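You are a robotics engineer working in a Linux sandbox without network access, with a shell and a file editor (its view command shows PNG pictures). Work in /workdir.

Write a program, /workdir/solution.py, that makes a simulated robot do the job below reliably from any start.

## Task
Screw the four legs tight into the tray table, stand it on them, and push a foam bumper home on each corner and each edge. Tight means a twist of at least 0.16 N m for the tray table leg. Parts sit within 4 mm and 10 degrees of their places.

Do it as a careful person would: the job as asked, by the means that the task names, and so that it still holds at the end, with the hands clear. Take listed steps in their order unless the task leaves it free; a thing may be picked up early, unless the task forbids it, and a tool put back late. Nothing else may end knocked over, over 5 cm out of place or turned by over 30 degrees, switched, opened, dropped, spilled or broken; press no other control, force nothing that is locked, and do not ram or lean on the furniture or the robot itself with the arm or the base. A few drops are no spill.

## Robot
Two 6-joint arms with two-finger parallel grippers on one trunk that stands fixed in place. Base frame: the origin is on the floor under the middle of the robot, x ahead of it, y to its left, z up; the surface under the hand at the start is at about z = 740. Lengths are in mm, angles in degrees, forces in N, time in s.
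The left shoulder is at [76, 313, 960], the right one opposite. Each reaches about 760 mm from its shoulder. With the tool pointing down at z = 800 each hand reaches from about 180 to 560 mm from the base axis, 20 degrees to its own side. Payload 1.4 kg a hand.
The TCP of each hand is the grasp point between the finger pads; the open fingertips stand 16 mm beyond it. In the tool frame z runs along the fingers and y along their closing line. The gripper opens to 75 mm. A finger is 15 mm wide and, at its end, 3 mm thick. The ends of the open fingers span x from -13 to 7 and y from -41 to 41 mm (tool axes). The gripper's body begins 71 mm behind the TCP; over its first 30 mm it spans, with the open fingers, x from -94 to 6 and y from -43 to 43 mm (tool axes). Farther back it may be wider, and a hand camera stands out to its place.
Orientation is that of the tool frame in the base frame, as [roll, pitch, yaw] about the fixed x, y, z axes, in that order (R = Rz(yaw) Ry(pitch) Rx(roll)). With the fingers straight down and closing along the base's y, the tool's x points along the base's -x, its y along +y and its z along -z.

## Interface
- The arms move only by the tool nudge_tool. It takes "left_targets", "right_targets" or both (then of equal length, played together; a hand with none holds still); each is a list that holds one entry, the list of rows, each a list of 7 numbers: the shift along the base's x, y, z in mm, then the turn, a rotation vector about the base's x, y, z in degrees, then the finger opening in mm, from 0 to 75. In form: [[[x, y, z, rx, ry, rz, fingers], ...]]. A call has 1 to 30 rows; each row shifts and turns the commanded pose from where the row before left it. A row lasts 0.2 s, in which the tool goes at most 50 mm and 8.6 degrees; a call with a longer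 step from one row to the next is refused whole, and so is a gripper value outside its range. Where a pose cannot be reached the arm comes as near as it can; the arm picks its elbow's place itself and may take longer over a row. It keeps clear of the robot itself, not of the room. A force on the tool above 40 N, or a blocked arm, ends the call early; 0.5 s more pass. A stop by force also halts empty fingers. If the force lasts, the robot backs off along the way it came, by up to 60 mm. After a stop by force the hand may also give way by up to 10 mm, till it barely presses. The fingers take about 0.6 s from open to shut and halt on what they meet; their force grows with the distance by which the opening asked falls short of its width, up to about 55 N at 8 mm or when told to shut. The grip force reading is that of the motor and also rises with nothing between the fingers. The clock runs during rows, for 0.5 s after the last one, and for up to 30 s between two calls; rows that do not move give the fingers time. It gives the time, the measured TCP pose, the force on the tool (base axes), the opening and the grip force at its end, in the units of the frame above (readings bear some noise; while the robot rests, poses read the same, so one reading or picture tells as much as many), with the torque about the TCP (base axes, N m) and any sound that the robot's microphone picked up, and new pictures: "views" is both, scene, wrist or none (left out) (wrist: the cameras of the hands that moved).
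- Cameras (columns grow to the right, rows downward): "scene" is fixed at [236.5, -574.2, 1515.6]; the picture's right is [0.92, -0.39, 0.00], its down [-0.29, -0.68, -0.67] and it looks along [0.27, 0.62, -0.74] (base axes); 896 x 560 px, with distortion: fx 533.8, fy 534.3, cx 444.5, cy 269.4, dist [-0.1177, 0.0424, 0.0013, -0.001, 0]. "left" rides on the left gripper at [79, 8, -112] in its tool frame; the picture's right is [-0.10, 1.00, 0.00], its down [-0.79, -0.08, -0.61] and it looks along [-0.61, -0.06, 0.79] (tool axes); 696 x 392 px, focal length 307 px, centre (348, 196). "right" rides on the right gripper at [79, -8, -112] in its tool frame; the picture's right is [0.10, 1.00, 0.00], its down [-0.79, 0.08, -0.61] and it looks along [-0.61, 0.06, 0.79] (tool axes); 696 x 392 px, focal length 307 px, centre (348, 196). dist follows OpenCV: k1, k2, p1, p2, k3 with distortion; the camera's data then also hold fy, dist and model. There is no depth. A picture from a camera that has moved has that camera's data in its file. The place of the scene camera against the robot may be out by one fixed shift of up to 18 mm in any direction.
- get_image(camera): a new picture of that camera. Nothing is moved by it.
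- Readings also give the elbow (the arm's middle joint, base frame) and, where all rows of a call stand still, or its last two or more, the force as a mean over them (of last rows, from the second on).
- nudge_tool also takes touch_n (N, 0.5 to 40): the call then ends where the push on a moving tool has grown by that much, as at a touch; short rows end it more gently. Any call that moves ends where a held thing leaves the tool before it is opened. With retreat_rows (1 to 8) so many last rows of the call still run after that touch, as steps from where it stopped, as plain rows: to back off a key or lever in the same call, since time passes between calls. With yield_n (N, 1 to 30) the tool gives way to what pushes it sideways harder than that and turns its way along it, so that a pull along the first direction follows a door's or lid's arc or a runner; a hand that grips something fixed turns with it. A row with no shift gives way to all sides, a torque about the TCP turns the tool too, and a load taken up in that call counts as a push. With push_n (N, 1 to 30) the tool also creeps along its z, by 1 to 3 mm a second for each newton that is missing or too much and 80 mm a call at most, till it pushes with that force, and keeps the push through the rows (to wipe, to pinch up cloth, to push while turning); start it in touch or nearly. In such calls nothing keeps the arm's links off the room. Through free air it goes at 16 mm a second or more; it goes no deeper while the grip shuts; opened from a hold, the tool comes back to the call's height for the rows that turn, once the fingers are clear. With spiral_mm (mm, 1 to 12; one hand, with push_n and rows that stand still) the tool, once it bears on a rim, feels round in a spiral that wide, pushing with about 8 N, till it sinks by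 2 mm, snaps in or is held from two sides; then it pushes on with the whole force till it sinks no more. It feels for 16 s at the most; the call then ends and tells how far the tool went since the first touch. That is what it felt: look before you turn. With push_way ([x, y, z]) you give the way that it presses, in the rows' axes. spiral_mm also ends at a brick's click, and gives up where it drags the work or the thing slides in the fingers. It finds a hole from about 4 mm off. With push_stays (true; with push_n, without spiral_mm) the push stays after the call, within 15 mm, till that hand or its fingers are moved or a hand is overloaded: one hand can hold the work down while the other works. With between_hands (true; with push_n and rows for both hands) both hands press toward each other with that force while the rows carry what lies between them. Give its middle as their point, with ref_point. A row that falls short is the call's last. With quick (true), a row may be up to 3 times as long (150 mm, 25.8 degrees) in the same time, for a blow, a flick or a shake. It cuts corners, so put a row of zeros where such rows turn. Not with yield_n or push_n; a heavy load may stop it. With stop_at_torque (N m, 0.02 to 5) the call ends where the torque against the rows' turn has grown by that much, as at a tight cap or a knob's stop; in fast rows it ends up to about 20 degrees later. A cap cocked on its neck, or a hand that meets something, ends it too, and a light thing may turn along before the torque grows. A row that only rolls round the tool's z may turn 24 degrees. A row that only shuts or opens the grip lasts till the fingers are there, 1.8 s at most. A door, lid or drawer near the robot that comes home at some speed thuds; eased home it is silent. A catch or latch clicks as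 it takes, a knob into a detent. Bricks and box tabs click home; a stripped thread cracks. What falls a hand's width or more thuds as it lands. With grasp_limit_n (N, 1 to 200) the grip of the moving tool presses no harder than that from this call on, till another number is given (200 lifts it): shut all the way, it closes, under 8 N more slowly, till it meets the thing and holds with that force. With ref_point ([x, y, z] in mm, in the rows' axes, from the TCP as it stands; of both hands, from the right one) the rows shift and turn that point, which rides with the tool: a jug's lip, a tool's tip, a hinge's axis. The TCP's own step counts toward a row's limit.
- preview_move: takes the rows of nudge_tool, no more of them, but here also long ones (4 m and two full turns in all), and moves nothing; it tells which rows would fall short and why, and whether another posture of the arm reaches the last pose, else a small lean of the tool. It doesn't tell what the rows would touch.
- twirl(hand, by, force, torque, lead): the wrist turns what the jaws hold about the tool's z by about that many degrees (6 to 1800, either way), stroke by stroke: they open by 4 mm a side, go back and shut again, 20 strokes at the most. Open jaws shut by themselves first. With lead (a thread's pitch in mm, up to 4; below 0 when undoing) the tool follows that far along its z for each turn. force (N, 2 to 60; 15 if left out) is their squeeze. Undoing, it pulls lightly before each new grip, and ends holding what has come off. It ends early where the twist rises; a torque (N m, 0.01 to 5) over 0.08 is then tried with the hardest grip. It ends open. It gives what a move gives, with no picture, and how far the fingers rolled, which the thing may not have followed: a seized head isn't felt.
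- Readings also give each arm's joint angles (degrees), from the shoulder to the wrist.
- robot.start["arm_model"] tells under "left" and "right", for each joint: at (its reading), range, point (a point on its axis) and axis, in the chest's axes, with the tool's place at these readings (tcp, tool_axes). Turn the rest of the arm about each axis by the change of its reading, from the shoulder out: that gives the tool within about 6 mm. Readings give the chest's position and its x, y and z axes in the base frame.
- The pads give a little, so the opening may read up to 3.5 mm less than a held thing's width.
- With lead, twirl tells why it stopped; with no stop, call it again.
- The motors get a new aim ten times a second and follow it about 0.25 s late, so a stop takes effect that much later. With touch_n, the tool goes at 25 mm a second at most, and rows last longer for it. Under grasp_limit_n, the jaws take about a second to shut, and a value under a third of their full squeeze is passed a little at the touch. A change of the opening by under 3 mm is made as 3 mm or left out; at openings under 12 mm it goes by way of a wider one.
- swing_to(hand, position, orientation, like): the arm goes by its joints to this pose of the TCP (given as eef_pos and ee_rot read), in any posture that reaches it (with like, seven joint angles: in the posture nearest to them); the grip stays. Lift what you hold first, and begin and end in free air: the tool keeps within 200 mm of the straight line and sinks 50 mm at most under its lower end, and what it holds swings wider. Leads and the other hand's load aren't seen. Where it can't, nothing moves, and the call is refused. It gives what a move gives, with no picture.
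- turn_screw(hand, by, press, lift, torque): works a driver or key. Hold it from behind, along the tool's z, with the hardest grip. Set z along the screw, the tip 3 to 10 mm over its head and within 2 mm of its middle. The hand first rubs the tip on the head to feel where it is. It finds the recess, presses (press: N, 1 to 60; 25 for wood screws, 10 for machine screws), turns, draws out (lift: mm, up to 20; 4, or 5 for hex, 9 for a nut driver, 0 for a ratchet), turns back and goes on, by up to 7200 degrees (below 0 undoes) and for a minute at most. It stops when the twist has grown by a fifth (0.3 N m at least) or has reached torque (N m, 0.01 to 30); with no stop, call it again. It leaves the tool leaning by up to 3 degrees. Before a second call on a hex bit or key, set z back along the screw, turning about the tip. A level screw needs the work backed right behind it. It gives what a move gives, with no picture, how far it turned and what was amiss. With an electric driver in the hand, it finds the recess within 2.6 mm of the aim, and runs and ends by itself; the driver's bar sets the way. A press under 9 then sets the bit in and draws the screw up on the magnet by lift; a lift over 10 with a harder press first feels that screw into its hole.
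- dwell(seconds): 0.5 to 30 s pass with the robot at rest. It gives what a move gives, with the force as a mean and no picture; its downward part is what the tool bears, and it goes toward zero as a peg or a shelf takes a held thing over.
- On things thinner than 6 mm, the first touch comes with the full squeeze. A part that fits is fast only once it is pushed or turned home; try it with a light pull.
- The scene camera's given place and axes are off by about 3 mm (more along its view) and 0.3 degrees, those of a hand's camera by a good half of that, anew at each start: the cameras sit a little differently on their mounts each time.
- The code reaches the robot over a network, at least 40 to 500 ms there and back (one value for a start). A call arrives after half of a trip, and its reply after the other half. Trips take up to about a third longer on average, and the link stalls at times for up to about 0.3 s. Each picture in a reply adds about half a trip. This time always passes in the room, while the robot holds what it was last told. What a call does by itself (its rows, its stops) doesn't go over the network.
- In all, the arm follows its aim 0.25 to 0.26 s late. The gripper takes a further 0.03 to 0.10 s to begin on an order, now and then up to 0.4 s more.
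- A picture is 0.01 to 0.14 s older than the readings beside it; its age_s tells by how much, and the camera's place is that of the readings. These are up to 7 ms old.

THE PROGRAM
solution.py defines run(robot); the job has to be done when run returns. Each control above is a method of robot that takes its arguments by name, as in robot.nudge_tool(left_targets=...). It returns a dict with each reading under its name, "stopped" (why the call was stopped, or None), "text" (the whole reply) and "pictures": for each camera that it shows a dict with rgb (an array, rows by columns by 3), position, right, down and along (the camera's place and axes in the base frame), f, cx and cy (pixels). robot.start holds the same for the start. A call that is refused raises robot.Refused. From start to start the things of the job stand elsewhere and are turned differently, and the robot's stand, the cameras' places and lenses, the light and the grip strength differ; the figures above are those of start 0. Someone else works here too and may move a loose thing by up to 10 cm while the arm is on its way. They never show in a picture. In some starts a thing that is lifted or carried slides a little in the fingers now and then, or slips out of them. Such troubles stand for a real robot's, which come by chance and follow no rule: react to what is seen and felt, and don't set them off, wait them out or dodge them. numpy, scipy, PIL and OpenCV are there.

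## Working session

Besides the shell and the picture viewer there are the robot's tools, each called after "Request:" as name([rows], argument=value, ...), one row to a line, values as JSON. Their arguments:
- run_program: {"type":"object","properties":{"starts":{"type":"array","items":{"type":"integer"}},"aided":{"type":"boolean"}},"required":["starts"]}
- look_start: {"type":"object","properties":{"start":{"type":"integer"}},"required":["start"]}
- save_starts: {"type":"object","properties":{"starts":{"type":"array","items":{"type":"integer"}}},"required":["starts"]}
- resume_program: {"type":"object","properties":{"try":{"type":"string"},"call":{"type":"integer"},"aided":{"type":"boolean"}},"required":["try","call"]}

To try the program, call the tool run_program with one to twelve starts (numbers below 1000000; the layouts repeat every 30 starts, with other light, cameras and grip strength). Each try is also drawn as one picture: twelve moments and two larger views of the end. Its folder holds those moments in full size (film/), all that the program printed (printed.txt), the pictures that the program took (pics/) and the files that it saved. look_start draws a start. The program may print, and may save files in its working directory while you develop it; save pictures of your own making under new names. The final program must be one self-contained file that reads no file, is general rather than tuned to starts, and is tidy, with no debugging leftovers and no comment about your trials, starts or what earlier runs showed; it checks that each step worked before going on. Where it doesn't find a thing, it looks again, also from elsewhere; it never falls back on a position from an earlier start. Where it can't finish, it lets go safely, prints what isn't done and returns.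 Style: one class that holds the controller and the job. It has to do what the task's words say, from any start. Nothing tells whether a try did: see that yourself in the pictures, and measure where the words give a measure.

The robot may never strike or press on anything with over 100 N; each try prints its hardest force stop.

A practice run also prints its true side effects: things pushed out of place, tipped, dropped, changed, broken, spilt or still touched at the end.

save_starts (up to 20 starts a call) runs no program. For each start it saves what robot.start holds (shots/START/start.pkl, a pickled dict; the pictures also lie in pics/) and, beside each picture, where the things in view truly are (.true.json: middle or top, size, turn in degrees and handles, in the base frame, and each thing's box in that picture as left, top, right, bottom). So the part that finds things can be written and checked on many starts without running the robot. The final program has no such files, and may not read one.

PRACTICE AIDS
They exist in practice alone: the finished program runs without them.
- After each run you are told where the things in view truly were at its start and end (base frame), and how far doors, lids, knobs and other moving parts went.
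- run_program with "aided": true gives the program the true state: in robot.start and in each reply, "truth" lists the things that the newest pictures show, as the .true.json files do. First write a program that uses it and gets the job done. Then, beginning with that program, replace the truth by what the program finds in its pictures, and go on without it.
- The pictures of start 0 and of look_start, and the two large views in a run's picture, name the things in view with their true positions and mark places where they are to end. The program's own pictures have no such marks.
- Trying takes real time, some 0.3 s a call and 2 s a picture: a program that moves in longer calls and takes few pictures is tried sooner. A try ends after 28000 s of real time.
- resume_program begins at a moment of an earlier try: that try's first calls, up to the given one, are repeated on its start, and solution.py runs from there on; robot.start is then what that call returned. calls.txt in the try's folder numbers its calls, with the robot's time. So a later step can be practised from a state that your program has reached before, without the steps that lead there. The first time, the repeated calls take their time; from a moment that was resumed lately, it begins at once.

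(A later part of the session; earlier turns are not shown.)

```bash
cd /workdir; cat src/c_clearance.py; sed -n 1,200p src/d_estimate.py
```

```text
# ------------------------------------------------------------------------------------ clearance

# Spheres as (x, z, radius) in a finger's plane, and as (x, y, z, radius) in the frames of the links.
FINGER_SPHERES = np.array([
    [-2, 14, 1.6], [6, 14, 1.6], [-8, 5, 2], [6, 5, 2], [-13, -3, 2.3], [5.5, -3, 2.3],
    [-19, -12, 2.8], [-7, -12, 2.8], [5, -12, 2.8], [-29, -28, 6], [-13, -28, 6], [2, -28, 6],
    [-42, -50, 11], [-22, -50, 11], [-3, -50, 11], [-64, -64, 11], [-84, -68, 11]])
BODY_SPHERES = np.array([[x, y, -86, 17] for x in (-79, -44, -9) for y in (-28, 0, 28)]
                        + [[-44, 0, -122, 34], [15, 0, -125, 16], [48, 0, -125, 16], [88, 0, -125, 30]])
LINK_SPHERES = {1: np.array([[0, 0, z, 48] for z in (135, 200, 264)]),
                2: np.array([[-60, 0, z, 40] for z in (20, 75, 130, 185, 240)]),
                3: np.array([[0, 0, 37, 38], [-35, 0, 70, 34], [0, 0, 74, 38]])}


def hand_spheres(opening):
    """The spheres, as rows of place and radius, that cover a hand; the fingers' come first."""
    x, z, radius = FINGER_SPHERES.T
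    return np.concatenate([np.c_[x, side * (opening / 2 + radius), z, radius] for side in (-1, 1)]
                          + [BODY_SPHERES])


def arm_spheres(frames, opening):
    groups = {6: hand_spheres(opening), **LINK_SPHERES}
    return np.concatenate([placed_spheres(frames[..., link, :, :], spheres)
                           for link, spheres in groups.items()], -2)


def placed_spheres(pose, spheres):
    centres = carry(pose, spheres[..., :3])
    return np.concatenate([centres, np.broadcast_to(spheres[..., 3:], centres.shape[:-1] + (1,))], -1)


ROBOT_SOLIDS = [solid((-100, 174), (-440, 440), (780, 860))] + [
    solid((10, 110), (y - 50, y + 50), (860, 985), True) for y in (-300, 300)]


def gap_to(part, pose, spheres):
    """The distance of each sphere from a solid of a thing that has this pose."""
    local = np.abs(carry(inverse(pose @ part.frame), spheres[..., :3]))
    excess = local - part.half
    if part.is_round:
        excess = np.stack([length(local[..., :2]) - part.half[0], excess[..., 2]], -1)
    return length(np.maximum(excess, 0)) + np.minimum(excess.max(-1), 0) - spheres[..., 3]


def between(first, second):
    """The least distance between two sets of spheres."""
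    offsets = first[..., :, None, :] - second[..., None, :, :] * [1, 1, 1, -1]
    return (length(offsets[..., :3]) - offsets[..., 3]).min((-1, -2))


def subdivided(path, step):
    """A path of joint angles with no joint moving by more than step from point to point."""
    counts = np.ceil(np.abs(np.diff(path, axis=0)).max(1) / step + 1e-6).astype(int)
    return np.concatenate([path[:1]] + [np.linspace(a, b, count + 1)[1:]
                                        for a, b, count in zip(path, path[1:], counts)])


def straight(start, end, count):
    """Poses on the straight way from start, which is left out, to end."""
    twist = difference(end, start)
    return np.array([moved(start, twist * (i + 1) / count) for i in range(count)])


FINGER_TAPER = 28.0
PUSH_OPENING = {"corner bumper": 28.0, "long bumper": 0.0, "short bumper": 0.0}


def tip_height(poses, opening):
    """The height at which the fingers end."""
    spheres = placed_spheres(poses, hand_spheres(opening)[:2 * len(FINGER_SPHERES)])
    return (spheres[..., 2] - spheres[..., 3]).min(-1)


def gap_to_kind(kind, poses, opening):
    """The distance of a hand at these poses from a thing of this kind that lies at the origin."""
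    spheres = placed_spheres(poses, hand_spheres(opening))
    return np.min([gap_to(part, np.eye(4), spheres) for part in SHAPES[kind].solids], (0, 2))


def bumper_grasps(kind):
    """Grasps across an upright bumper with their costs, and for each the way that brings it onto the rim.

    Tilted, the part of the slot that is farthest from the fingers slides down the rim till its upper
    lip lands on the top, and is then pressed on.  The held part stays out, so that there is room for
    the inner finger.  An edge bumper's end goes on just short of the corner bumper and then slides
    up to it.  The ways and their forces are in the frame of the bumper's place.
    """
    is_corner, half = kind == "corner bumper", SHAPES[kind].solids[0].half[0]
    spots = [37] if is_corner else (-45, -25, -5) if half > 100 else (-45, -33)
    along, lean, roll = grid(spots, np.arange(-60, 61, 7.5), (0, 180))
    grasps = shift(along, 4, 0) @ pointing_down(0, lean) @ spin(2, roll)
    grasps = grasps @ shift(0, 0, (tip_height(grasps, FOAM_OPENING) + 10) / np.cos(lean * RAD))
    # Each step: along, out, up, tilt, share of the yaw; then the forces along, inward and down.
    if is_corner:
        mirror, lip, yaw = np.eye(4)[[1, 0, 2, 3]], shift(40, FOAM_LIP, TRAY_HALF[2]), 0 * along
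        grasps = mirror @ grasps @ np.diag([1, -1, 1, 1])
        steps = [(-29, 34, 40, 9, 0, 0, 0, 0), (-27, 24, 6, 9, 0, 0, 0, 0), (-29, 17, 7, 9, 0, 0, 1.5, 0),
                 (-29, 16, -1, 9, 0, 0, 2, 3.5), (-29, 11, 0, 3, 0, 0, 4, 3), (-29, 2, 0, 0, 0, 0, 5, 1)]
    else:
        mirror, lip = np.diag([-1, 1, 1, 1]), shift(half, FOAM_LIP, TRAY_HALF[2])
        yaw = np.arcsin(26 / (half - along - 14)) / RAD
        steps = [(0, 36, 40, 9, 0, 0, 0, 0), (0, 33, 5, 9, 0, 0, 0, 0), (-2, 25, 8, 9, 1, 0, 0, 0),
                 (-1, 17, 8, 9, 1, 0, 1, 0), (0, 16, -2, 9, 1, 0, 1.5, 3), (0, 11, -1, 3, 1, 0, 2.5, 2.5),
                 (1, 2, 0, 0, 1, 0, 3.5, 0.5), (4, 2, 0, 0, 1, 6, 2.5, 0)]
    steps = np.array(steps, float)
    aside, out, up, tilt, askew = steps.T[:5]
    turns = np.outer(yaw, askew)
    ways = (shift(aside - FOAM_WIDTH * np.sin(turns * RAD), -out, up) @ lip @ spin(2, turns) @ spin(0, -tilt)
            @ inverse(lip))
    forces = steps[:, 5:] * [1, 1, -1]
    entries = [SimpleNamespace(poses=flip @ ways[i] @ flip, forces=forces @ flip[:3, :3], lip=(flip @ lip)[:3, 3],
                               grasp=flip @ grasps[i] @ np.diag([1, np.linalg.det(flip), 1, 1]),
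                               cost=(lean[i] / 50) ** 2 + (not is_corner) * (half - along[i]) / 100)
               for flip in (np.eye(4), mirror) for i in np.flatnonzero(gap_to_kind(kind, grasps, 38) > 0)]
    return SimpleNamespace(**{key: np.array([vars(entry)[key] for entry in entries]) for key in vars(entries[0])})


def bumper_touches(kind):
    """Poses in which the fingers' edges touch an upright bumper's back, how they overhang it, and their costs."""
    opening = PUSH_OPENING[kind]
    turn, lean, side, roll = grid([0] if opening else (-25, 0, 25), np.arange(-37.5, 46, 7.5),
                                  np.arange(-24, 25, 8), (0, 180))
    overhang = np.where(roll, 0, FINGER_TAPER) - lean
    poses = pointing_down(heading(INWARD[kind]) + turn, lean, side) @ spin(2, roll)
    tips = np.interp(overhang, (-35, -15), (-5, -10 if opening else -22)) - opening / 2 * np.abs(poses[:, 2, 1])
    poses = shift(0, 0, tips - tip_height(poses, opening)) @ shift(*-70 * INWARD[kind]) @ poses
    for _ in range(12):
        poses = shift(*np.outer(INWARD[kind], gap_to_kind(kind, poses, opening))) @ poses
    costs = (np.maximum(overhang, -10 - overhang).clip(0) / 20) ** 2 + (side / (16 if opening else 30)) ** 2 + (turn / 35) ** 2
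    keep = (overhang < 40) & (length(poses[:, :2, 3]) < 32)
    return poses[keep], overhang[keep], costs[keep]


def push_line(kind, lying, endwise):
    """How to push a bumper that lies like this from its place: on which face, which ways, and to where.

    An edge bumper that lies askew is pushed where its lips meet the rim.  If its free end has then
    not cleared the corner bumper, it is pushed endwise.
    """
    inward, half, tip = INWARD[kind], SHAPES[kind].solids[0].half[0], np.sign(lying[1, 0])
    line = SimpleNamespace(face=np.eye(4), inward=inward, goal=np.eye(4), share=1,
                           sliding=unit(inward - np.minimum(lying[:3, 3], 0) * (inward > 0)))
    if kind != "corner bumper" and abs(lying[1, 0]) > 0.04:
        if endwise:
            return SimpleNamespace(face=shift(tip * (FOAM_BACK - half), -4, 0) @ spin(2, -90 * tip), inward=tip * X,
                                   goal=lying @ shift(5 * tip, 0, 0), share=0.65, sliding=tip * lying[:3, 0])
        line.face = shift(np.clip((-15 - lying[1, 3]) / lying[1, 0], -half / 3, half / 3), 0, 0)
        line.sliding = inward
    return line


def bumper_stops(kind):
    """Poses, from its place, in which a bumper comes to a stop on the rim."""
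    if kind == "corner bumper":
        angle = np.array([-20, -10, 0, 10, 20])
        out = 49 * np.sin(angle * RAD)
        ramp = out * np.tan(angle * RAD)
        return shift(np.where(angle < 0, out, ramp), np.where(angle < 0, ramp, -out), 0) @ spin(2, angle)
    first, last = -np.transpose([(0, 0), (0, 9), (9, 0), (0, 20), (20, 0), (9, 9), (0, 32), (32, 0)])
    return shift(0, (first + last) / 2, 0) @ spin(2, (last - first) / (2 * SHAPES[kind].solids[0].half[0] * RAD))


ENTRIES = {kind: bumper_grasps(kind) for kind in SEATS}
TOUCHES = {kind: bumper_touches(kind) for kind in SEATS}
PUSHES, STEADYING, HOLD_DOWN, COUNTER = (18.0, 23.0, 27.0, 31.0), 15.0, 26.0, 0.5
WITHDRAWING = shift(0, 0, np.array([0, -45]))
MIRROR = {"left": np.ones(6), "right": np.array([-1, 1, 1, 1, -1, -1.0])}
PARKED = np.array([35, -15, 100, 80, 0, 0.0])
SURVEY = np.array([[-30, 0, 90, 80, 0, 0], [-25, 27, 62, 80, -40, 100], [30, 15, 90, 80, 20, 60],
                   [15, 15, 90, 80, 40, -60], [-15, 30, 75, 80, -40, -100.0]])


class Assembler:
    """The estimate of the scene, the control of the arms, and the job."""

    def __init__(self, robot):
        self.robot = robot
        self.arms, self.things, self.views, self.done = {}, {}, [], set()
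        self.pushes, self.firmness, self.snaps = dict.fromkeys(BUMPERS, 0), dict.fromkeys(BUMPERS, 0), 0
        self.random = np.random.default_rng(0)
        self.cov = np.diag(np.tile(ERROR_SPREAD, 2) ** 2)
        for i, hand in enumerate(HANDS):
            start, picture = robot.start, robot.start["pictures"][hand]
            grip, camera = read_pose(start, hand), shift(*picture["position"])
            camera[:3, :3] = Rotation.from_matrix(np.transpose(
                [picture["right"], picture["down"], picture["along"]])).as_matrix()
            joints = from_readings(hand, start[hand + "_joint angles"])
            self.arms[hand] = SimpleNamespace(
                errors=ERROR_MEAN.copy(), block=slice(36 * i, 36 * i + 36),
                lens=inverse(grip) @ camera, reference=board_colour(picture["rgb"]),
                size=picture["rgb"].shape[:2], focal=picture["f"],
                centre=np.array([picture["cx"], picture["cy"]]) - 0.5, joints=joints, lag=np.zeros(6),
                command=joints, aim=joints, load=np.zeros(6), way=np.zeros(6), bias=np.zeros(6),
                friction=IDLE_FRICTION.copy(), lessons=0, rows=0, opening=75.0, width=start[hand + "_grip_width"],
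                held=None, placed=None)

    # ------------------------------------------------------------------------------- the estimate

    def joint_error(self, hand, joints, lag):
        errors = self.arms[hand].errors
        return (errors[ZERO] + errors[DRIFT] + errors[SAG] * own_weight(chain(hand, joints))
                + errors[PLAY] * np.clip(lag / (0.8 * FRICTION), -1, 1) - FLEX * lag)

    def footing(self, hand):
        return shift(*BASE[hand]) @ motion(self.arms[hand].errors[FOOT]) @ shift(*-BASE[hand])

    def frames(self, hand, joints, lag=0.0):
        """Where the links truly are at these readings."""
        return self.footing(hand) @ chain(hand, joints + self.joint_error(hand, joints, lag))

    def joints_for(self, hand, poses, lag=0.0):
        """The readings at which the tool truly has these poses."""
        true = solve(hand, inverse(self.footing(hand)) @ poses)
        return true - self.joint_error(hand, true - self.arms[hand].errors[ZERO], lag)

    def arm_now(self, hand):
        arm = self.arms[hand]
        if arm.placed is None:
            frames = self.frames(hand, arm.joints, arm.lag)
            axes = joint_axes(frames)
            screws = np.c_[np.cross(frames[:6, :3, 3], axes) * RAD, axes].T
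            arm.placed = frames, np.hstack([
                screws, screws * own_weight(chain(hand, arm.joints)),
                screws * np.clip(arm.lag / (0.8 * FRICTION), -1, 1), screws,
                adjoint(shift(*BASE[hand])), np.zeros((6, 6))])
        return arm.placed

    def place(self, name):
        """The pose of a hand or a thing in the base frame."""
        if name is None:
            return np.eye(4)
        if name in HANDS:
            return self.arm_now(name)[0][6]
        return self.place(self.things[name].parent) @ self.things[name].pose

    def drawn(self, name):
        """A thing's pose together with the squeeze that foam gets between the fingers."""
        thing = self.things[name]
        if name not in BUMPERS or thing.parent not in HANDS:
            return self.place(name)
        squeeze = np.clip((self.arms[thing.parent].width + 1) / FOAM_WIDTH, 0.3, 1)
        return self.place(thing.parent) @ np.diag([1, squeeze, 1, 1]) @ thing.pose

    def twist(self, name):
        """How a hand or a thing moves with each number of the filter's state."""
        if name in self.things:
            matrix = self.twist(self.things[name].parent)
            matrix[:, self.things[name].block] += adjoint(self.place(name))
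            return matrix
        matrix = np.zeros((6, len(self.cov)))
        if name in HANDS:
            matrix[:, self.arms[name].block] = self.arm_now(name)[1]
        return matrix

    def camera(self, hand):
        arm = self.arms[hand]
        return self.place(hand) @ arm.lens @ motion(arm.errors[MOUNT])

    def set_joints(self, hand, joints, lag):
        """Takes new readings; the further the arm has moved, the less of its drift is known."""
        arm = self.arms[hand]
        kept = np.exp(-np.abs(joints - arm.joints).max() / 30 - 0.02)
        index = np.arange(len(self.cov))[arm.block][DRIFT]
        self.cov[index] *= kept
        self.cov[:, index] *= kept
        self.cov[index, index] += (1 - kept ** 2) * ERROR_SPREAD[DRIFT] ** 2
        arm.errors[DRIFT] *= kept
        arm.joints, arm.lag, arm.placed = joints, lag, None

    def correct(self, step):
        for arm in self.arms.values():
            arm.errors, arm.placed = arm.errors + step[arm.block], None
        for thing in self.things.values():
            thing.pose = thing.pose @ motion(step[thing.block])

    def observe(self, rows, residuals, spread):
        """A measurement that is linear in the filter's state."""
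        noise = np.diag(np.broadcast_to(spread, len(rows)) ** 2)
        gain = self.cov @ rows.T @ np.linalg.inv(rows @ self.cov @ rows.T + noise)
        self.cov = self.cov - gain @ rows @ self.cov
        self.correct(gain @ residuals)

    def snapshot(self):
        return (self.cov.copy(), {hand: arm.errors.copy() for hand, arm in self.arms.items()},
                {name: SimpleNamespace(**vars(thing)) for name, thing in self.things.items()})

    def restore(self, snapshot):
        self.cov = snapshot[0].copy()
        for hand, arm in self.arms.items():
            arm.errors, arm.placed = snapshot[1][hand].copy(), None
        self.things = {name: SimpleNamespace(**vars(thing)) for name, thing in snapshot[2].items()}

    def put(self, name, pose, spread):
        """Takes a thing to be at this pose, whatever was believed before."""
        if name not in self.things:
            size = len(self.cov)
            self.cov = np.pad(self.cov, (0, 6))
            self.things[name] = SimpleNamespace(kind=name.rstrip(" 1234"), block=slice(size, size + 6))
        thing = self.things[name]
        thing.pose, thing.parent, thing.seat, thing.lost = pose, None, None, False
        self.cov[thing.block] = self.cov[:, thing.block] = 0
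        self.loosen(name, spread)

    def loosen(self, name, spread, frame=None):
        """Allows for a thing having moved: along and about the axes of a frame or of the base."""
        pose, index = self.place(name), self.things[name].block
        mixing = adjoint(inverse(pose) @ (shift(*pose[:3, 3]) if frame is None else frame)) * spread
        self.cov[index, index] += mixing @ mixing.T

    def attach(self, name, parent):
        """From now on the thing moves with this hand or thing, or stays where it is."""
        thing, pose = self.things[name], self.place(name)
        change = np.eye(len(self.cov))
        change[thing.block] += adjoint(inverse(pose)) @ (self.twist(thing.parent) - self.twist(parent))
        self.cov = change @ self.cov @ change.T
        thing.pose, thing.parent = inverse(self.place(parent)) @ pose, parent

    def constrain(self, name, parent, frame, twist, spread):
        """The thing lies by this twist, in the frame's axes, from where it is believed to be."""
        known = np.isfinite(spread)
        rows = adjoint(inverse(frame)) @ (self.twist(name) - self.twist(parent))
        self.observe(rows[known], np.asarray(twist)[known], np.asarray(spread)[known])

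    def ground(self, points, but=None):
        """The height of the desk, the board or the flat tray under each point."""
        local = carry(inverse(self.place("board")), points)
        level = np.where((np.abs(local[..., :2]) < BOARD_HALF).all(-1), BOARD_TOP, DESK)
        if "tray" in self.things and but != "tray" and abs(self.place("tray")[2, 2]) > 0.99:
            local, top = carry(inverse(self.place("tray")), points), self.place("tray")[2, 3] + TRAY_HALF[2]
            level = np.where((np.abs(local[..., :2]) < TRAY_HALF[:2] - 2).all(-1)
                             & (points[..., 2] > top - 8), top, level)
        return level

    def lowest(self, name):
        """The point of a thing, with what is fixed to it, that is nearest to the ground; its height."""
        points = np.concatenate([carry(self.place(part), SHAPES[self.things[part].kind].samples[:, 0])
                                 for part in [name] + self.riders(name)])
        heights = points[:, 2] - self.ground(points, name)
        return points[np.argmin(heights)], heights.min()

    def touches_ground(self, name, spread=0.4):
        point, height = self.lowest(name)
        if abs(height) < 12:
            self.constrain(name, None, shift(*point), -height * np.r_[Z, 0, 0, 0],
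                           [np.inf, np.inf, spread, np.inf, np.inf, np.inf])

    def stands_upright(self, name):
        """The thing rests on the ground with its z axis upward or downward."""
        pose = self.place(name)
        self.constrain(name, None, shift(*pose[:3, 3]),
                       np.r_[0, 0, 0, aligning(pose[:3, 2] * np.sign(pose[2, 2]), Z)],
                       [np.inf, np.inf, np.inf, 0.15, 0.15, np.inf])
        self.touches_ground(name, 0.25)

    # ------------------------------------------------------------------------------------ seeing

    def view_of(self, hand, picture):
        arm = self.arms[hand]
        rgb = picture["rgb"].astype(np.float32)
        colours = classify(rgb, arm.reference)
        colours[gripper_mask(hand, arm.width, colours.shape)] = HIDDEN
        shades = np.dstack([rgb[..., 0] - rgb[..., 1], rgb[..., 2] - rgb[..., 1], 0.35 * rgb[..., 1]])
        return SimpleNamespace(hand=hand, joints=arm.joints, lag=arm.lag, colours=colours,
                               shades=shades, light=rgb[..., 1].copy(), focal=arm.focal, centre=arm.centre,
                               spheres=self.spheres_now(OTHER[hand]))

    def cast(self, view, pixels):
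        """What each pixel should show: the thing's name, the colour and the depth."""
        camera = self.camera(view.hand)
        directions = rays(view, camera, pixels)
        depths = np.full(len(pixels), np.inf)
        names, colours = np.full(len(pixels), "", object), np.full(len(pixels), PLAIN)
```

```bash
cd /workdir; sed -n 201,420p src/d_estimate.py
```

```text
        for name, thing in self.things.items():
            eye = inverse(self.drawn(name)) @ camera
            local = rays(view, eye, pixels)
            for piece in SHAPES[thing.kind].pieces:
                if piece.planes is not None and self.is_known(name):
                    depth = entry_depth(piece, eye[:3, 3], local)
                    nearer = depth < depths
                    depths[nearer], names[nearer], colours[nearer] = depth[nearer], name, piece.colour
        offsets = view.spheres[:, :3] - camera[:3, 3]
        along = unit(directions) @ offsets.T
        covered = ((length(offsets) ** 2 - along ** 2 < (view.spheres[:, 3] + 6) ** 2) & (along > 0)
                   & (along < (depths * length(directions))[:, None])).any(1)
        names[covered], colours[covered] = "", HIDDEN
        return names, colours, depths

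    def outlines(self, view, names):
        """The parts of the things' outlines that nothing hides and that stand out in colour."""
        camera = self.camera(view.hand)
        whole = {name: silhouette(view, camera, SHAPES[self.things[name].kind], self.drawn(name))
                 for name in names}
        probes = [project(view, camera, carry(self.drawn(name), points))[:, None]
                  + normals[:, None] * np.array([[-1.5], [1.5], [4.0]])
                  for name, (points, normals, _, _) in whole.items()]
        if not probes:
            return {}
        shown, colours, _ = (found.reshape(-1, 3) for found in
                             self.cast(view, np.concatenate(probes).reshape(-1, 2)))
        outlines, first = {}, 0
        for name, parts in whole.items():
            rows, colour = slice(first, first + len(parts[0])), parts[2]
            first = rows.stop
            keep = ((shown[rows, 0] == name) & (colours[rows, 0] == colour)
                    & BORDERS[colour[:, None], colours[rows, 1:]].all(1))
            if keep.sum() > 2:
                outlines[name] = [part[keep] for part in (*parts, colours[rows, 1])]
        if "tray" in outlines:
            # A side of the slab that lies in shade doesn't look like wood, which then ends at the nearer edge.
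            points, beyond, eye = outlines["tray"][0], outlines["tray"][4], inverse(self.place("tray")) @ camera
            shaded = (np.isin(colours_at(view, project(view, eye, points * [1, 1, 0])), (PLAIN, DARK))
                      & (points[:, 2] * eye[2, 3] < 0) & (beyond == BLUE))
            points[shaded, 2] = 4.5 * np.sign(eye[2, 3])
        return outlines

    def fit(self, view, names):
        """Updates the filter with these things' outlines; tells how well each was borne out."""
        arm, total, widest = self.arms[view.hand], np.zeros(len(self.cov)), np.inf
        for share in (1, 0.6, 0.35, 0.2, 0.1, 0, 0):
            if share and widest < 3.5:
                continue
            if widest > 5:
                outlines = self.outlines(view, names)
            camera, camera_twist = self.camera(view.hand), self.twist(view.hand)
            camera_twist[:, arm.block][:, MOUNT] = adjoint(camera)
            information, pull = np.zeros_like(self.cov), np.zeros_like(total)
            support, widest = {}, 0
            for name, (points, normals, colours, spans, beyond) in outlines.items():
                world = carry(self.drawn(name), points)
                pixels, depth = project(view, camera, world), (world - camera[:3, 3]) @ camera[:3, 2]
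                slope = np.c_[view.focal * normals, -((pixels - view.centre) * normals).sum(1)]
                slope = slope @ camera[:3, :3].T / np.maximum(depth, 10)[:, None]
                rows = np.c_[slope, np.cross(world, slope) * RAD]
                relative = self.twist(name) - camera_twist
                spread = np.sqrt(np.abs((rows @ (relative @ self.cov @ relative.T) * rows).sum(1)))
                reach = 2.6 + share * np.minimum(2.5 * spread, 36)
                distance, found = find_edges(view, pixels, normals, colours, beyond, reach)
                weights = (found * spans / (1 + spans.sum() / 400) / 12
                           / (0.12 + ((reach - 2.6) / 3) ** 2) / (1 + (3.5 * distance / reach) ** 2))
                weights *= 0.03 if name == "leaflet" and len(names) > 1 else 1
                information += relative.T @ (rows.T * weights @ rows) @ relative
                pull += relative.T @ (rows.T @ (weights * distance))
                support[name] = agreement(normals, spans, found & (np.abs(distance) < 1.6))
                widest = max(widest, reach.max())
            system = np.eye(len(total)) + self.cov @ information
            step = np.linalg.solve(system, self.cov @ (pull + information @ total)) - total
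            self.correct(step)
            total += step
        self.cov = np.linalg.solve(system, self.cov)
        self.cov = (self.cov + self.cov.T) / 2
        return support

    def revisit(self, views, names):
        """Fits things in earlier views."""
        now = {hand: (arm.joints, arm.lag) for hand, arm in self.arms.items()}
        supports = []
        for view in views:
            self.set_joints(view.hand, view.joints, view.lag)
            supports.append(self.fit(view, names))
        for hand in HANDS:
            self.set_joints(hand, *now[hand])
        return supports

    def unexplained(self, view):
        """The view with what known things account for blanked, its camera, and their depths."""
        arm, (rows, columns) = self.arms[view.hand], view.colours.shape
        now = arm.joints, arm.lag
        arm.joints, arm.lag, arm.placed = view.joints, view.lag, None
        pixels = np.stack(grid(np.arange(1.5, rows, 4), np.arange(1.5, columns, 4))[::-1], -1)
        names, expected, depths = (found.reshape(-1, columns // 4) for found in self.cast(view, pixels))
        camera = self.camera(view.hand)
        (arm.joints, arm.lag), arm.placed = now, None

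        def covering(mask):
            return ndimage.binary_dilation(mask).repeat(4, 0).repeat(4, 1)[:rows, :columns]

        colours = view.colours.copy()
        if self.is_known("tray") and self.is_known("leaflet"):
            colours[(colours == WOOD) & ~covering((names == "tray") | (names == "leaflet"))] = LEG_WOOD
        for colour in (FOAM, LEG_WOOD, DARK):
            colours[covering(expected == colour) & (colours == colour)] = HIDDEN
        if not self.is_known("leaflet"):
            colours[covering(names == "tray")] = PLAIN
        colours[covering(expected == HIDDEN)] = HIDDEN
        colours[covering(names == "leaflet") & (colours == FOAM)] = PLAIN
        depths = np.where(names == "board", 9999, np.minimum(depths, 9999)).astype(np.float32)
        return SimpleNamespace(colours=colours, depths=depths, camera=camera, light=view.light,
                               focal=view.focal, centre=view.centre)

    def is_known(self, name):
        thing = self.things.get(name)
        return bool(thing) and not thing.lost and (thing.parent != "tray" or self.is_known("tray"))

    def levels(self):
        """The heights on which a loose thing may lie."""
        if self.is_known("tray"):
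            return [BOARD_TOP, self.place("tray")[2, 3] + TRAY_HALF[2]]
        return [BOARD_TOP]

    def search(self, name, views, rests=None):
        """Looks for a thing among what the views show and no known thing accounts for."""
        kind = SHAPES[name.rstrip(" 1234")]
        if name in self.things:
            self.things[name].lost = True
        blanked = [self.unexplained(view) for view in views]
        yaws = {"board": [0], "leaflet": [-30, -15, 0, 15, 30]}.get(name, np.arange(0, 360, 15))
        starts = []
        for level in self.levels():
            for rest in kind.rests if rests is None else rests:
                height = level + rest[2, 3]
                spots = seeds(blanked, kind, height)
                if level > BOARD_TOP:
                    local = carry(inverse(self.place("tray")), spots)
                    spots = spots[(np.abs(local[:, :2]) < TRAY_HALF[:2]).all(1)]
                turns = spin(2, [0] if name.startswith("leg") and abs(rest[2, 2]) > 0.9 else yaws)
                starts.append((shift(*spots.T)[:, None] @ turns @ shift(0, 0, -rest[2, 3]) @ rest)
                              .reshape(-1, 4, 4))
        spread = np.array([min(kind.spacing / 2, 10)] * 2 + [0, 0, 0, 2 if name == "board" else 6])
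        if kind.spacing < 20:
            spread[2:5] = (2.5, 4, 4) if name.startswith("leg") else (1, 1, 1)
        starts = np.concatenate(starts)
        if not len(starts):
            return False
        before, best, most = self.snapshot(), None, -np.inf
        for pose, score in zip(*best_matches(blanked, kind, starts, spread, self.random)):
            if score < (0.4 if kind.spacing < 30 else 0.1):
                continue
            if name.startswith(("long", "short")):
                pose = slot_turned_right(blanked, pose, kind.solids[0].half[0])
            self.put(name, pose, spread + [1, 1, 0.4, 0.15, 0.15, 0] if name != "board" else (15, 20, 0, 0, 0, 2))
            if name.startswith("leg") and abs(pose[2, 2]) > 0.9:
                self.stands_upright(name)
            elif name.startswith("leg"):
                self.loosen(name, (0, 0, 8, 0, 0, 0), pose)
            nearest = [views[i] for i in np.argsort([-match([view], kind, pose)[0] for view in blanked])]
            self.revisit(nearest[:3], [name])
            if name in PARTS:
                self.touches_ground(name)
            supports = [support[name] for support in self.revisit(nearest, [name]) if name in support]
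            evidence = sum(found.pixels * (found.share + found.worst - 0.8) for found in supports)
            self.note(name, score, evidence, supports)
            if evidence > most:
                best, most = self.snapshot(), evidence
            self.restore(before)
        if most > 40:
            self.restore(best)
        return most > 40

    def note(self, *a):
        pass

    def absorb(self, view):
        """Brings the estimate up to date with a new view, allowing for things that have moved."""
        self.views = [earlier for earlier in self.views[-9:] if earlier is not view] + [view]
        names = [name for name in self.things if self.is_known(name)]
        before = self.snapshot()
        support = self.fit(view, names)
        doubtful = [name for name, found in support.items()
                    if name != "board" and name not in self.done and found.pixels > 40
                    and (found.share < 0.15 if name == "leaflet" else found.worst < 0.45)]
        doubtful += ["tray"] * self.is_refuted("tray", support)
        failed = []
        for _ in range(2 if doubtful else 0):
            self.restore(before)
            for name in set(doubtful) - set(failed):
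                free = self.things[name].seat is None
                self.loosen(name, (7, 7, 2, 2, 2, 5) if free else (2, 2, 2, 1, 1, 1))
            second = self.fit(view, [name for name in names if name not in failed])
            support.update(second)
            if failed:
                break
            failed = [name for name in doubtful if name not in second or second[name].worst < 0.55]
            if not failed:
                break
        for name in set(doubtful) - set(failed):
            if name in PARTS and self.things[name].parent is None:
                self.touches_ground(name)
        for name in failed:
            is_free = self.things[name].parent is None and all(arm.held != name for arm in self.arms.values())
            self.things[name].lost = is_free and self.is_refuted(name, support)
        return support

    def is_refuted(self, name, support):
        """Whether a view speaks against a thing, with all that is fixed to it, being where it is believed."""
        found = [support[part] for part in [name] + self.riders(name) if part in support]
        pixels = sum(part.pixels for part in found)
        return bool(pixels > 80 and sum(part.pixels * part.share for part in found) < 0.5 * pixels)
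```

```bash
cd /workdir; cat src/e_motion.py
```

```text
    # ------------------------------------------------------------------------------------ moving

    def read(self, reply):
        self.snaps += "snap" in reply["text"]
        for hand, arm in self.arms.items():
            joints, finer = from_readings(hand, reply[hand + "_joint angles"]), solve(hand, read_pose(reply, hand))
            joints = finer if np.abs(finer - joints).max() < 0.4 else joints
            arm.width = reply[hand + "_grip_width"]
            if np.abs(joints - arm.joints).max() + np.abs(arm.command - joints - arm.lag).max() > 0.02:
                self.set_joints(hand, joints, arm.command - joints)

    def take_over(self, hand):
        """Commands the arm to where it is: a stop, or many rows, leave its command unknown."""
        arm = self.arms[hand]
        arm.command = arm.aim = np.clip(arm.joints, LOWEST, HIGHEST)
        arm.load, arm.way, arm.lag, arm.placed = np.zeros(6), np.zeros(6), np.zeros(6), None
        arm.rows = 0
        pose = tool(hand, arm.command)
        angles = Rotation.from_matrix(pose[:3, :3]).as_euler("xyz", degrees=True)
        try:
            self.read(self.robot.swing_to(hand=hand, position=pose[:3, 3].tolist(),
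                                          orientation=angles.tolist(),
                                          like=to_readings(hand, arm.command)))
        except self.robot.Refused:
            pass

    def friction(self, hand, joints):
        """How far each joint's command has to lead for it to move."""
        return self.arms[hand].friction + LOADED_FRICTION * np.abs(own_weight(chain(hand, joints)))

    def rows_for(self, tracks, hold, stretch=1):
        """Turns tracks of aims and loads into rows that make up for friction and the slow wrist."""
        commands = {}
        for hand, track in tracks.items():
            arm = self.arms[hand]
            track = np.concatenate([track, track[-1:].repeat(hold, 0)])
            steps = np.diff(track, axis=0)[:, :6]
            lead = np.concatenate([(steps[:-1] + steps[1:]) / 2, np.zeros((1, 6))]) * LEAD_ROWS
            commands[hand] = [arm.command]
            for point, step, ahead, friction in zip(track[1:], steps, lead, self.friction(hand, track[1:, :6])):
                arm.way = np.where(np.abs(step) > 0.01, np.sign(step), arm.way)
                commands[hand].append(np.clip(
                    point[:6] + point[6:] + ahead + arm.bias + arm.way * friction, LOWEST, HIGHEST))
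            arm.rows += len(steps)
            arm.aim, arm.load, arm.command = track[-1, :6], track[-1, 6:], commands[hand][-1]
        for _ in range(6):
            poses = {hand: tool(hand, np.array(joints)) for hand, joints in commands.items()}
            rows = {hand: difference(pose[1:], pose[:-1]) for hand, pose in poses.items()}
            too_long = np.any([(length(row[:, :3]) > 49 * stretch) | (length(row[:, 3:]) > 8.5 * stretch)
                               for row in rows.values()], 0)
            if not too_long.any():
                break
            for joints in commands.values():
                for i in np.flatnonzero(too_long)[::-1]:
                    joints.insert(i + 1, (joints[i] + joints[i + 1]) / 2)
        return {hand: np.c_[row, np.full(len(row), self.arms[hand].opening)] for hand, row in rows.items()}

    def send(self, rows, **options):
        """Plays rows; after a stop, takes the arms over where they are.  Tells why it stopped."""
        count = len(next(iter(rows.values())))
        for first in range(0, count, 30):
            targets = {hand + "_targets": [row[first:first + 30].tolist()] for hand, row in rows.items()}
            self.reply = self.robot.nudge_tool(**targets, **options)
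            self.read(self.reply)
            if self.reply["stopped"]:
                reply = self.reply
                for hand in rows:
                    self.take_over(hand)
                return reply["stopped"]
        return None

    def drive(self, paths, pace=1.0, hold=1, loads=None, fingers=(None, None), at_once=False,
              least=1e-3, may_stop=False, **options):
        """Moves arms together through joint angles.

        Loads are command offsets that make forces; fingers are openings for before and after;
        least is the least number of rows for each step.  At once means in one call: an arm that
        ends a call under a heavy load counts as blocked.
        """
        points = {}
        for hand, path in paths.items():
            arm, path = self.arms[hand], np.reshape(path, (-1, 6))
            load = np.broadcast_to(0 if loads is None else loads[hand], path.shape)
            start = np.r_[arm.joints if loads is None else arm.aim, arm.load]
            points[hand] = np.vstack([start, np.c_[path, load]])
            arm.opening = arm.opening if fingers[0] is None else float(fingers[0])
        rows_needed = least
        for hand, track in points.items():
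            poses = tool(hand, track[:, :6] + track[:, 6:])
            steps = difference(poses[1:], poses[:-1])
            rows_needed = np.maximum(rows_needed, np.max(
                [length(steps[:, :3]) / 38, length(steps[:, 3:]) / 6.5,
                 np.abs(np.diff(track, axis=0)).max(1) / 7], 0) / pace)
        clock = np.r_[0, np.cumsum(rows_needed)]
        if at_once:
            clock *= min(1, 22.9 / clock[-1])
        parts, is_quick = int(np.ceil(clock[-1] / 23)), bool(pace > 1.1)
        before = {hand: self.arms[hand].joints for hand in paths}
        for part in range(parts):
            count = int(np.ceil(clock[-1] / parts * 1.1 + min(clock[-1], 1.5) - 0.3)) or 1
            speeds = np.minimum(np.minimum(np.arange(count) + 1, count - np.arange(count)), 2.5)
            times = (part + np.r_[0, np.cumsum(speeds)] / speeds.sum()) * clock[-1] / parts
            tracks = {hand: np.transpose([np.interp(times, clock, column) for column in track.T])
                      for hand, track in points.items()}
            rows = self.rows_for(tracks, hold if part == parts - 1 else 0, 3 if is_quick else 1)
            for hand in paths:
                if part == 0 and fingers[0] is not None:
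                    rows[hand] = np.vstack([self.finger_row(hand, fingers[0]), rows[hand]])
                if part == parts - 1 and fingers[1] is not None:
                    rows[hand] = np.vstack([rows[hand], self.finger_row(hand, fingers[1])])
            stopped = self.send(rows, **options, **({"quick": True} if is_quick else {}))
            if stopped and may_stop:
                return
            if stopped:
                raise RuntimeError(f"a move was stopped: {stopped}")
        if loads is None and hold >= 2 and fingers[1] is None:
            for hand in paths:
                self.learn_friction(hand, before[hand])

    def learn_friction(self, hand, before):
        arm = self.arms[hand]
        miss = (arm.aim - arm.joints) * (np.abs(arm.aim - before) > 1)
        if np.abs(miss).max() < 1.6:
            arm.lessons += 1
            miss *= max(1 / (arm.lessons + 5), 0.05)
            arm.bias = np.clip(arm.bias + miss, -0.8, 0.8)
            arm.friction = np.clip(arm.friction + miss * arm.way, 0.4 * IDLE_FRICTION, 2 * IDLE_FRICTION)

    def settle(self, hand, pose, tolerances, tries=3):
        """Corrects the tool till it is within these tolerances of a pose; gives the share that it misses by."""
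        arm = self.arms[hand]
        for attempt in range(tries + 1):
            miss = np.abs(difference(pose, self.place(hand)) / tolerances).max()
            if miss < 1 or attempt == tries:
                return miss
            step = self.joints_for(hand, pose, arm.lag) - arm.joints
            worth_it = np.abs(step) > np.array([0.2, 0.1, 0.1, 0.3, 0.3, 0.5])
            start = np.where(worth_it, arm.joints, arm.aim)
            trim = np.where(step * arm.way > 0, arm.load + arm.aim - start, arm.load * ~worth_it)
            self.send(self.rows_for({hand: np.c_[[start, start + worth_it * step], [trim, trim]]}, 2))

    def glide(self, hand, poses, pace=0.4, hold=2, **options):
        """Moves the tool straight to a pose, or through several."""
        if poses.ndim == 2:
            poses = straight(self.place(hand), poses, 4)
        self.drive({hand: self.joint_path(hand, poses)}, pace, hold, **options)

    def joint_path(self, hand, poses, loads=0.0):
        """The readings along a way, with the backlash that each joint's direction brings."""
        arm = self.arms[hand]
        steps = np.diff(self.joints_for(hand, np.concatenate([[self.place(hand)], poses])), axis=0)
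        ways = np.where(np.abs(steps) > 0.02, np.sign(steps), arm.way)
        return self.joints_for(hand, poses, ways * FRICTION + loads)

    def exert(self, moves, pace=0.4, hold=1, **options):
        """Moves tools together; moves gives each hand's poses, and the forces and moments to exert there."""
        paths, loads = {}, {}
        for hand, (poses, forces, *moments) in moves.items():
            frames = chain(hand, self.joints_for(hand, poses))
            twisting = sum((joint_axes(frames) * moment[..., None, :]).sum(-1) for moment in moments)
            loads[hand] = (torques(frames, frames[:, 6, :3, 3], forces) + twisting) / STIFFNESS
            paths[hand] = self.joint_path(hand, poses, loads[hand])
        self.drive(paths, pace, hold, loads, **options)

    def relax(self, *hands):
        """Takes the strain out of arms that press on something."""
        for hand in hands:
            self.arms[hand].way = np.zeros(6)
        self.drive({hand: self.arms[hand].joints for hand in hands})

    def finger_row(self, hand, opening):
        self.arms[hand].opening = float(opening)
        return np.array([[0] * 6 + [opening]], float)

    def grip(self, hand, opening, **options):
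        """Sets the fingers and gives the width that they come to."""
        self.send({hand: self.finger_row(hand, opening)}, **options)
        return self.arms[hand].width

    def pictures(self, *hands):
        self.send({hand: self.finger_row(hand, self.arms[hand].opening) for hand in hands}, views="wrist")
        return [self.view_of(hand, self.reply["pictures"][hand]) for hand in hands]

    def look(self, hand):
        """Takes a picture and tells how well it bears out each thing."""
        return self.absorb(self.pictures(hand)[0])

    # ---------------------------------------------------------------------------------- planning

    def riders(self, name):
        """All things that move with this hand or thing."""
        return [rider for child, thing in self.things.items() if thing.parent == name
                for rider in [child] + self.riders(child)]

    def spheres_of(self, names, frame=None):
        """The spheres that cover these things, in the frame of a hand, a thing or the base."""
        return np.concatenate([np.zeros((0, 4))] + [
            placed_spheres(inverse(self.place(frame)) @ self.place(name),
                           SHAPES[self.things[name].kind].spheres) for name in names])

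    def spheres_now(self, hand):
        return arm_spheres(self.arm_now(hand)[0], self.arms[hand].width)

    def gap_from(self, names, spheres):
        """The least distance of each set of spheres from these things."""
        flat, gaps = spheres.reshape(-1, 4), [np.full(spheres.shape[:-1], 99.0)]
        low, high = (flat[:, :3] - flat[:, 3:]).min(0), (flat[:, :3] + flat[:, 3:]).max(0)
        for name in names:
            pose = self.place(name)
            for part in SHAPES[self.things[name].kind].solids:
                middle = (pose @ part.frame)[:3, 3]
                if length(middle - np.clip(middle, low, high)) < length(part.half) + 40:
                    gaps.append(gap_to(part, pose, spheres))
        return np.min(gaps, (0, -1))

    def clearance(self, spheres, ignore=(), floor=True):
        """The least distance of each set of spheres from the things, the desk and the robot's stand."""
        gaps = [gap_to(part, np.eye(4), spheres) for part in ROBOT_SOLIDS]
        if floor:
            board = np.abs(spheres[..., :2] - self.place("board")[:2, 3])
            level = np.where((board < BOARD_HALF + 3 + spheres[..., 3:]).all(-1), BOARD_TOP, DESK)
            gaps.append(spheres[..., 2] - spheres[..., 3] - level)
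        names = [name for name in self.things if name not in ignore]
        return np.minimum(np.min(gaps, (0, -1)), self.gap_from(names, spheres))

    def spheres_at(self, hand, joints, opening):
        spheres = arm_spheres(self.frames(hand, joints), opening)
        spheres[..., 3] += np.clip(spheres[..., 3] - 6, 0, 4)
        return spheres

    def arm_clearance(self, hand, joints, opening, ignore=(), other=True):
        """The clearance of an arm at these readings; what it holds isn't counted."""
        spheres = self.spheres_at(hand, joints, opening)
        gaps = self.clearance(spheres, list(ignore) + self.riders(hand))
        if other:
            gaps = np.minimum(gaps, between(spheres[..., ::2, :], self.spheres_now(OTHER[hand])[::2]) - 25)
        return gaps

    def way_clearance(self, hand, joints):
        """The clearance of an arm and of what it holds, at each of these readings."""
        arm, riders = self.arms[hand], self.riders(hand)
        gaps = self.arm_clearance(hand, joints, max(arm.width, arm.opening))
        if riders:
            spheres = placed_spheres(self.frames(hand, joints)[..., 6, :, :], self.spheres_of(riders, hand))
            gaps = np.minimum(gaps, self.clearance(spheres, riders))
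            gaps = np.minimum(gaps, between(spheres, self.spheres_now(OTHER[hand])[::2]) - 15)
        return gaps

    def route(self, hand, goal):
        """A path of joint angles to the goal that keeps clear of everything, or None."""
        start = self.arms[hand].joints
        ends = np.array([start, goal])
        end_gaps, poses = self.way_clearance(hand, ends), self.frames(hand, ends)[:, 6]

        def raised(end, height, back=0):
            shares = np.array([1, 0.75, 0.5])
            options = self.joints_for(hand, shift(0, 0, height * shares) @ poses[end] @ shift(0, 0, -back * shares))
            fine = slack(options) > -25
            return np.clip(options[np.argmax(fine)], LOWEST + 2, HIGHEST - 2) if fine.any() else ends[end]

        detours = [[]] + [[raised(0, first), raised(1, second)] for first, second in
                          ((40, 40), (100, 40), (40, 100), (100, 100), (170, 170))]
        for count in range(120):
            lifts = self.random.uniform(-20, (140, 70), (2, 2)).clip(0)
            middle = (start + goal) / 2 + self.random.normal([0, -20, -10, 0, 0, 0], [15, 15, 15, 15, 15, 30])
            detours.append([raised(0, *lifts[0]), *[np.clip(middle, LOWEST + 5, HIGHEST - 5)] * (count % 2),
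                            raised(1, *lifts[1])])
        best, least = None, -8
        for detour in detours:
            path = subdivided(np.array([start, *detour, goal]), 2.5)
            run = np.r_[0, np.cumsum(length(np.diff(tool(hand, path)[:, :3, 3], axis=0)))]
            needed = np.minimum(22, np.minimum(end_gaps[0] - 2 + run / 6, end_gaps[1] - 2 + (run[-1] - run) / 6))
            spare = (self.way_clearance(hand, path) - needed).min()
            if spare > least:
                best, least = path[1:], spare
            if spare >= 0:
                break
        return best

    def travel(self, hand, goal, hold=1):
        """Takes an arm to these joint angles, moving the other one out of the way if need be."""
        other = OTHER[hand]
        may_move = not self.arms[other].held
        if self.arms[hand].rows > 150:
            self.take_over(hand)
        if may_move and between(self.spheres_at(hand, goal, 50), self.spheres_now(other)) < 90:
            self.park(other)
        path = self.route(hand, goal)
        if path is None and may_move:
            self.park(other)
            path = self.route(hand, goal)
        if path is None:
            raise RuntimeError(f"the {hand} arm has no free way")
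        self.drive({hand: path}, 1.0 if self.arms[hand].held else 1.4, hold)

    def is_parked(self, hand):
        return np.abs(self.arms[hand].joints - PARKED * MIRROR[hand]).max() < 6

    def park(self, hand):
        if not self.is_parked(hand):
            path = self.route(hand, PARKED * MIRROR[hand])
            if path is None:
                raise RuntimeError(f"the {hand} arm has no free way back")
            self.drive({hand: path}, 1.4, hold=0)

    def rate(self, hand, poses):
        """The joint angles for sequences of poses, and how awkward each is: infinite if out of reach."""
        rough = solve(hand, inverse(self.footing(hand)) @ poses) - self.arms[hand].errors[ZERO]
        room = slack(rough).min(-1)
        cost = (np.maximum(9 - room, 0) ** 2 / 20 + (np.abs(rough[..., 4]).max(-1) / 70) ** 4
                + (np.abs(rough[..., 5]).max(-1) / 130) ** 2)
        return rough, np.where(room > 2.5, cost, np.inf)

    def feasible(self, hand, poses, costs, opening, ignore=(), margin=2.5, enough=40, carried=None):
        """The costs of sequences of poses, with awkwardness and closeness added; the cheapest only.

        Carried gives things that move along, and their motion at each pose of the sequence.
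        """
        costs, checked = costs + self.rate(hand, poses)[1], np.full(len(poses), np.inf)
        order = np.argsort(costs)[:min(3000, np.isfinite(costs).sum())]
        batch = max(20, 500 // poses.shape[1])
        for first in range(0, len(order), batch):
            chosen = order[first:first + batch]
            spheres = self.spheres_at(hand, self.joints_for(hand, poses[chosen]), opening)
            gaps = self.clearance(spheres, [*ignore, *self.riders(hand), *(carried[0] if carried else ())])
            if carried:
                gaps = np.minimum(gaps, self.gap_from(carried[0], placed_spheres(inverse(carried[1]), spheres)))
            gaps = gaps.min(-1)
            checked[chosen] = np.where(gaps > margin, costs[chosen] + 4 / np.maximum(gaps, 1), np.inf)
            if np.isfinite(checked).sum() >= enough:
                break
        return checked

    # ----------------------------------------------------------------------------------- finding

    def survey(self):
        """Looks over the desk from several sides, finds all things and calibrates the arms."""
        for hand in HANDS:
            self.take_over(hand)
            self.arms[hand].opening = 0.0
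        views = []
        for joints in SURVEY:
            self.drive({hand: joints * MIRROR[hand] for hand in HANDS}, hold=2)
            views += self.pictures(*HANDS)
        if not self.search("board", views):
            raise RuntimeError("the work board was not found")
        for name in PARTS[:1] + ["leaflet"] + PARTS[1:]:
            self.search(name, views)
        self.revisit(views, list(self.things))
        self.views = views
```

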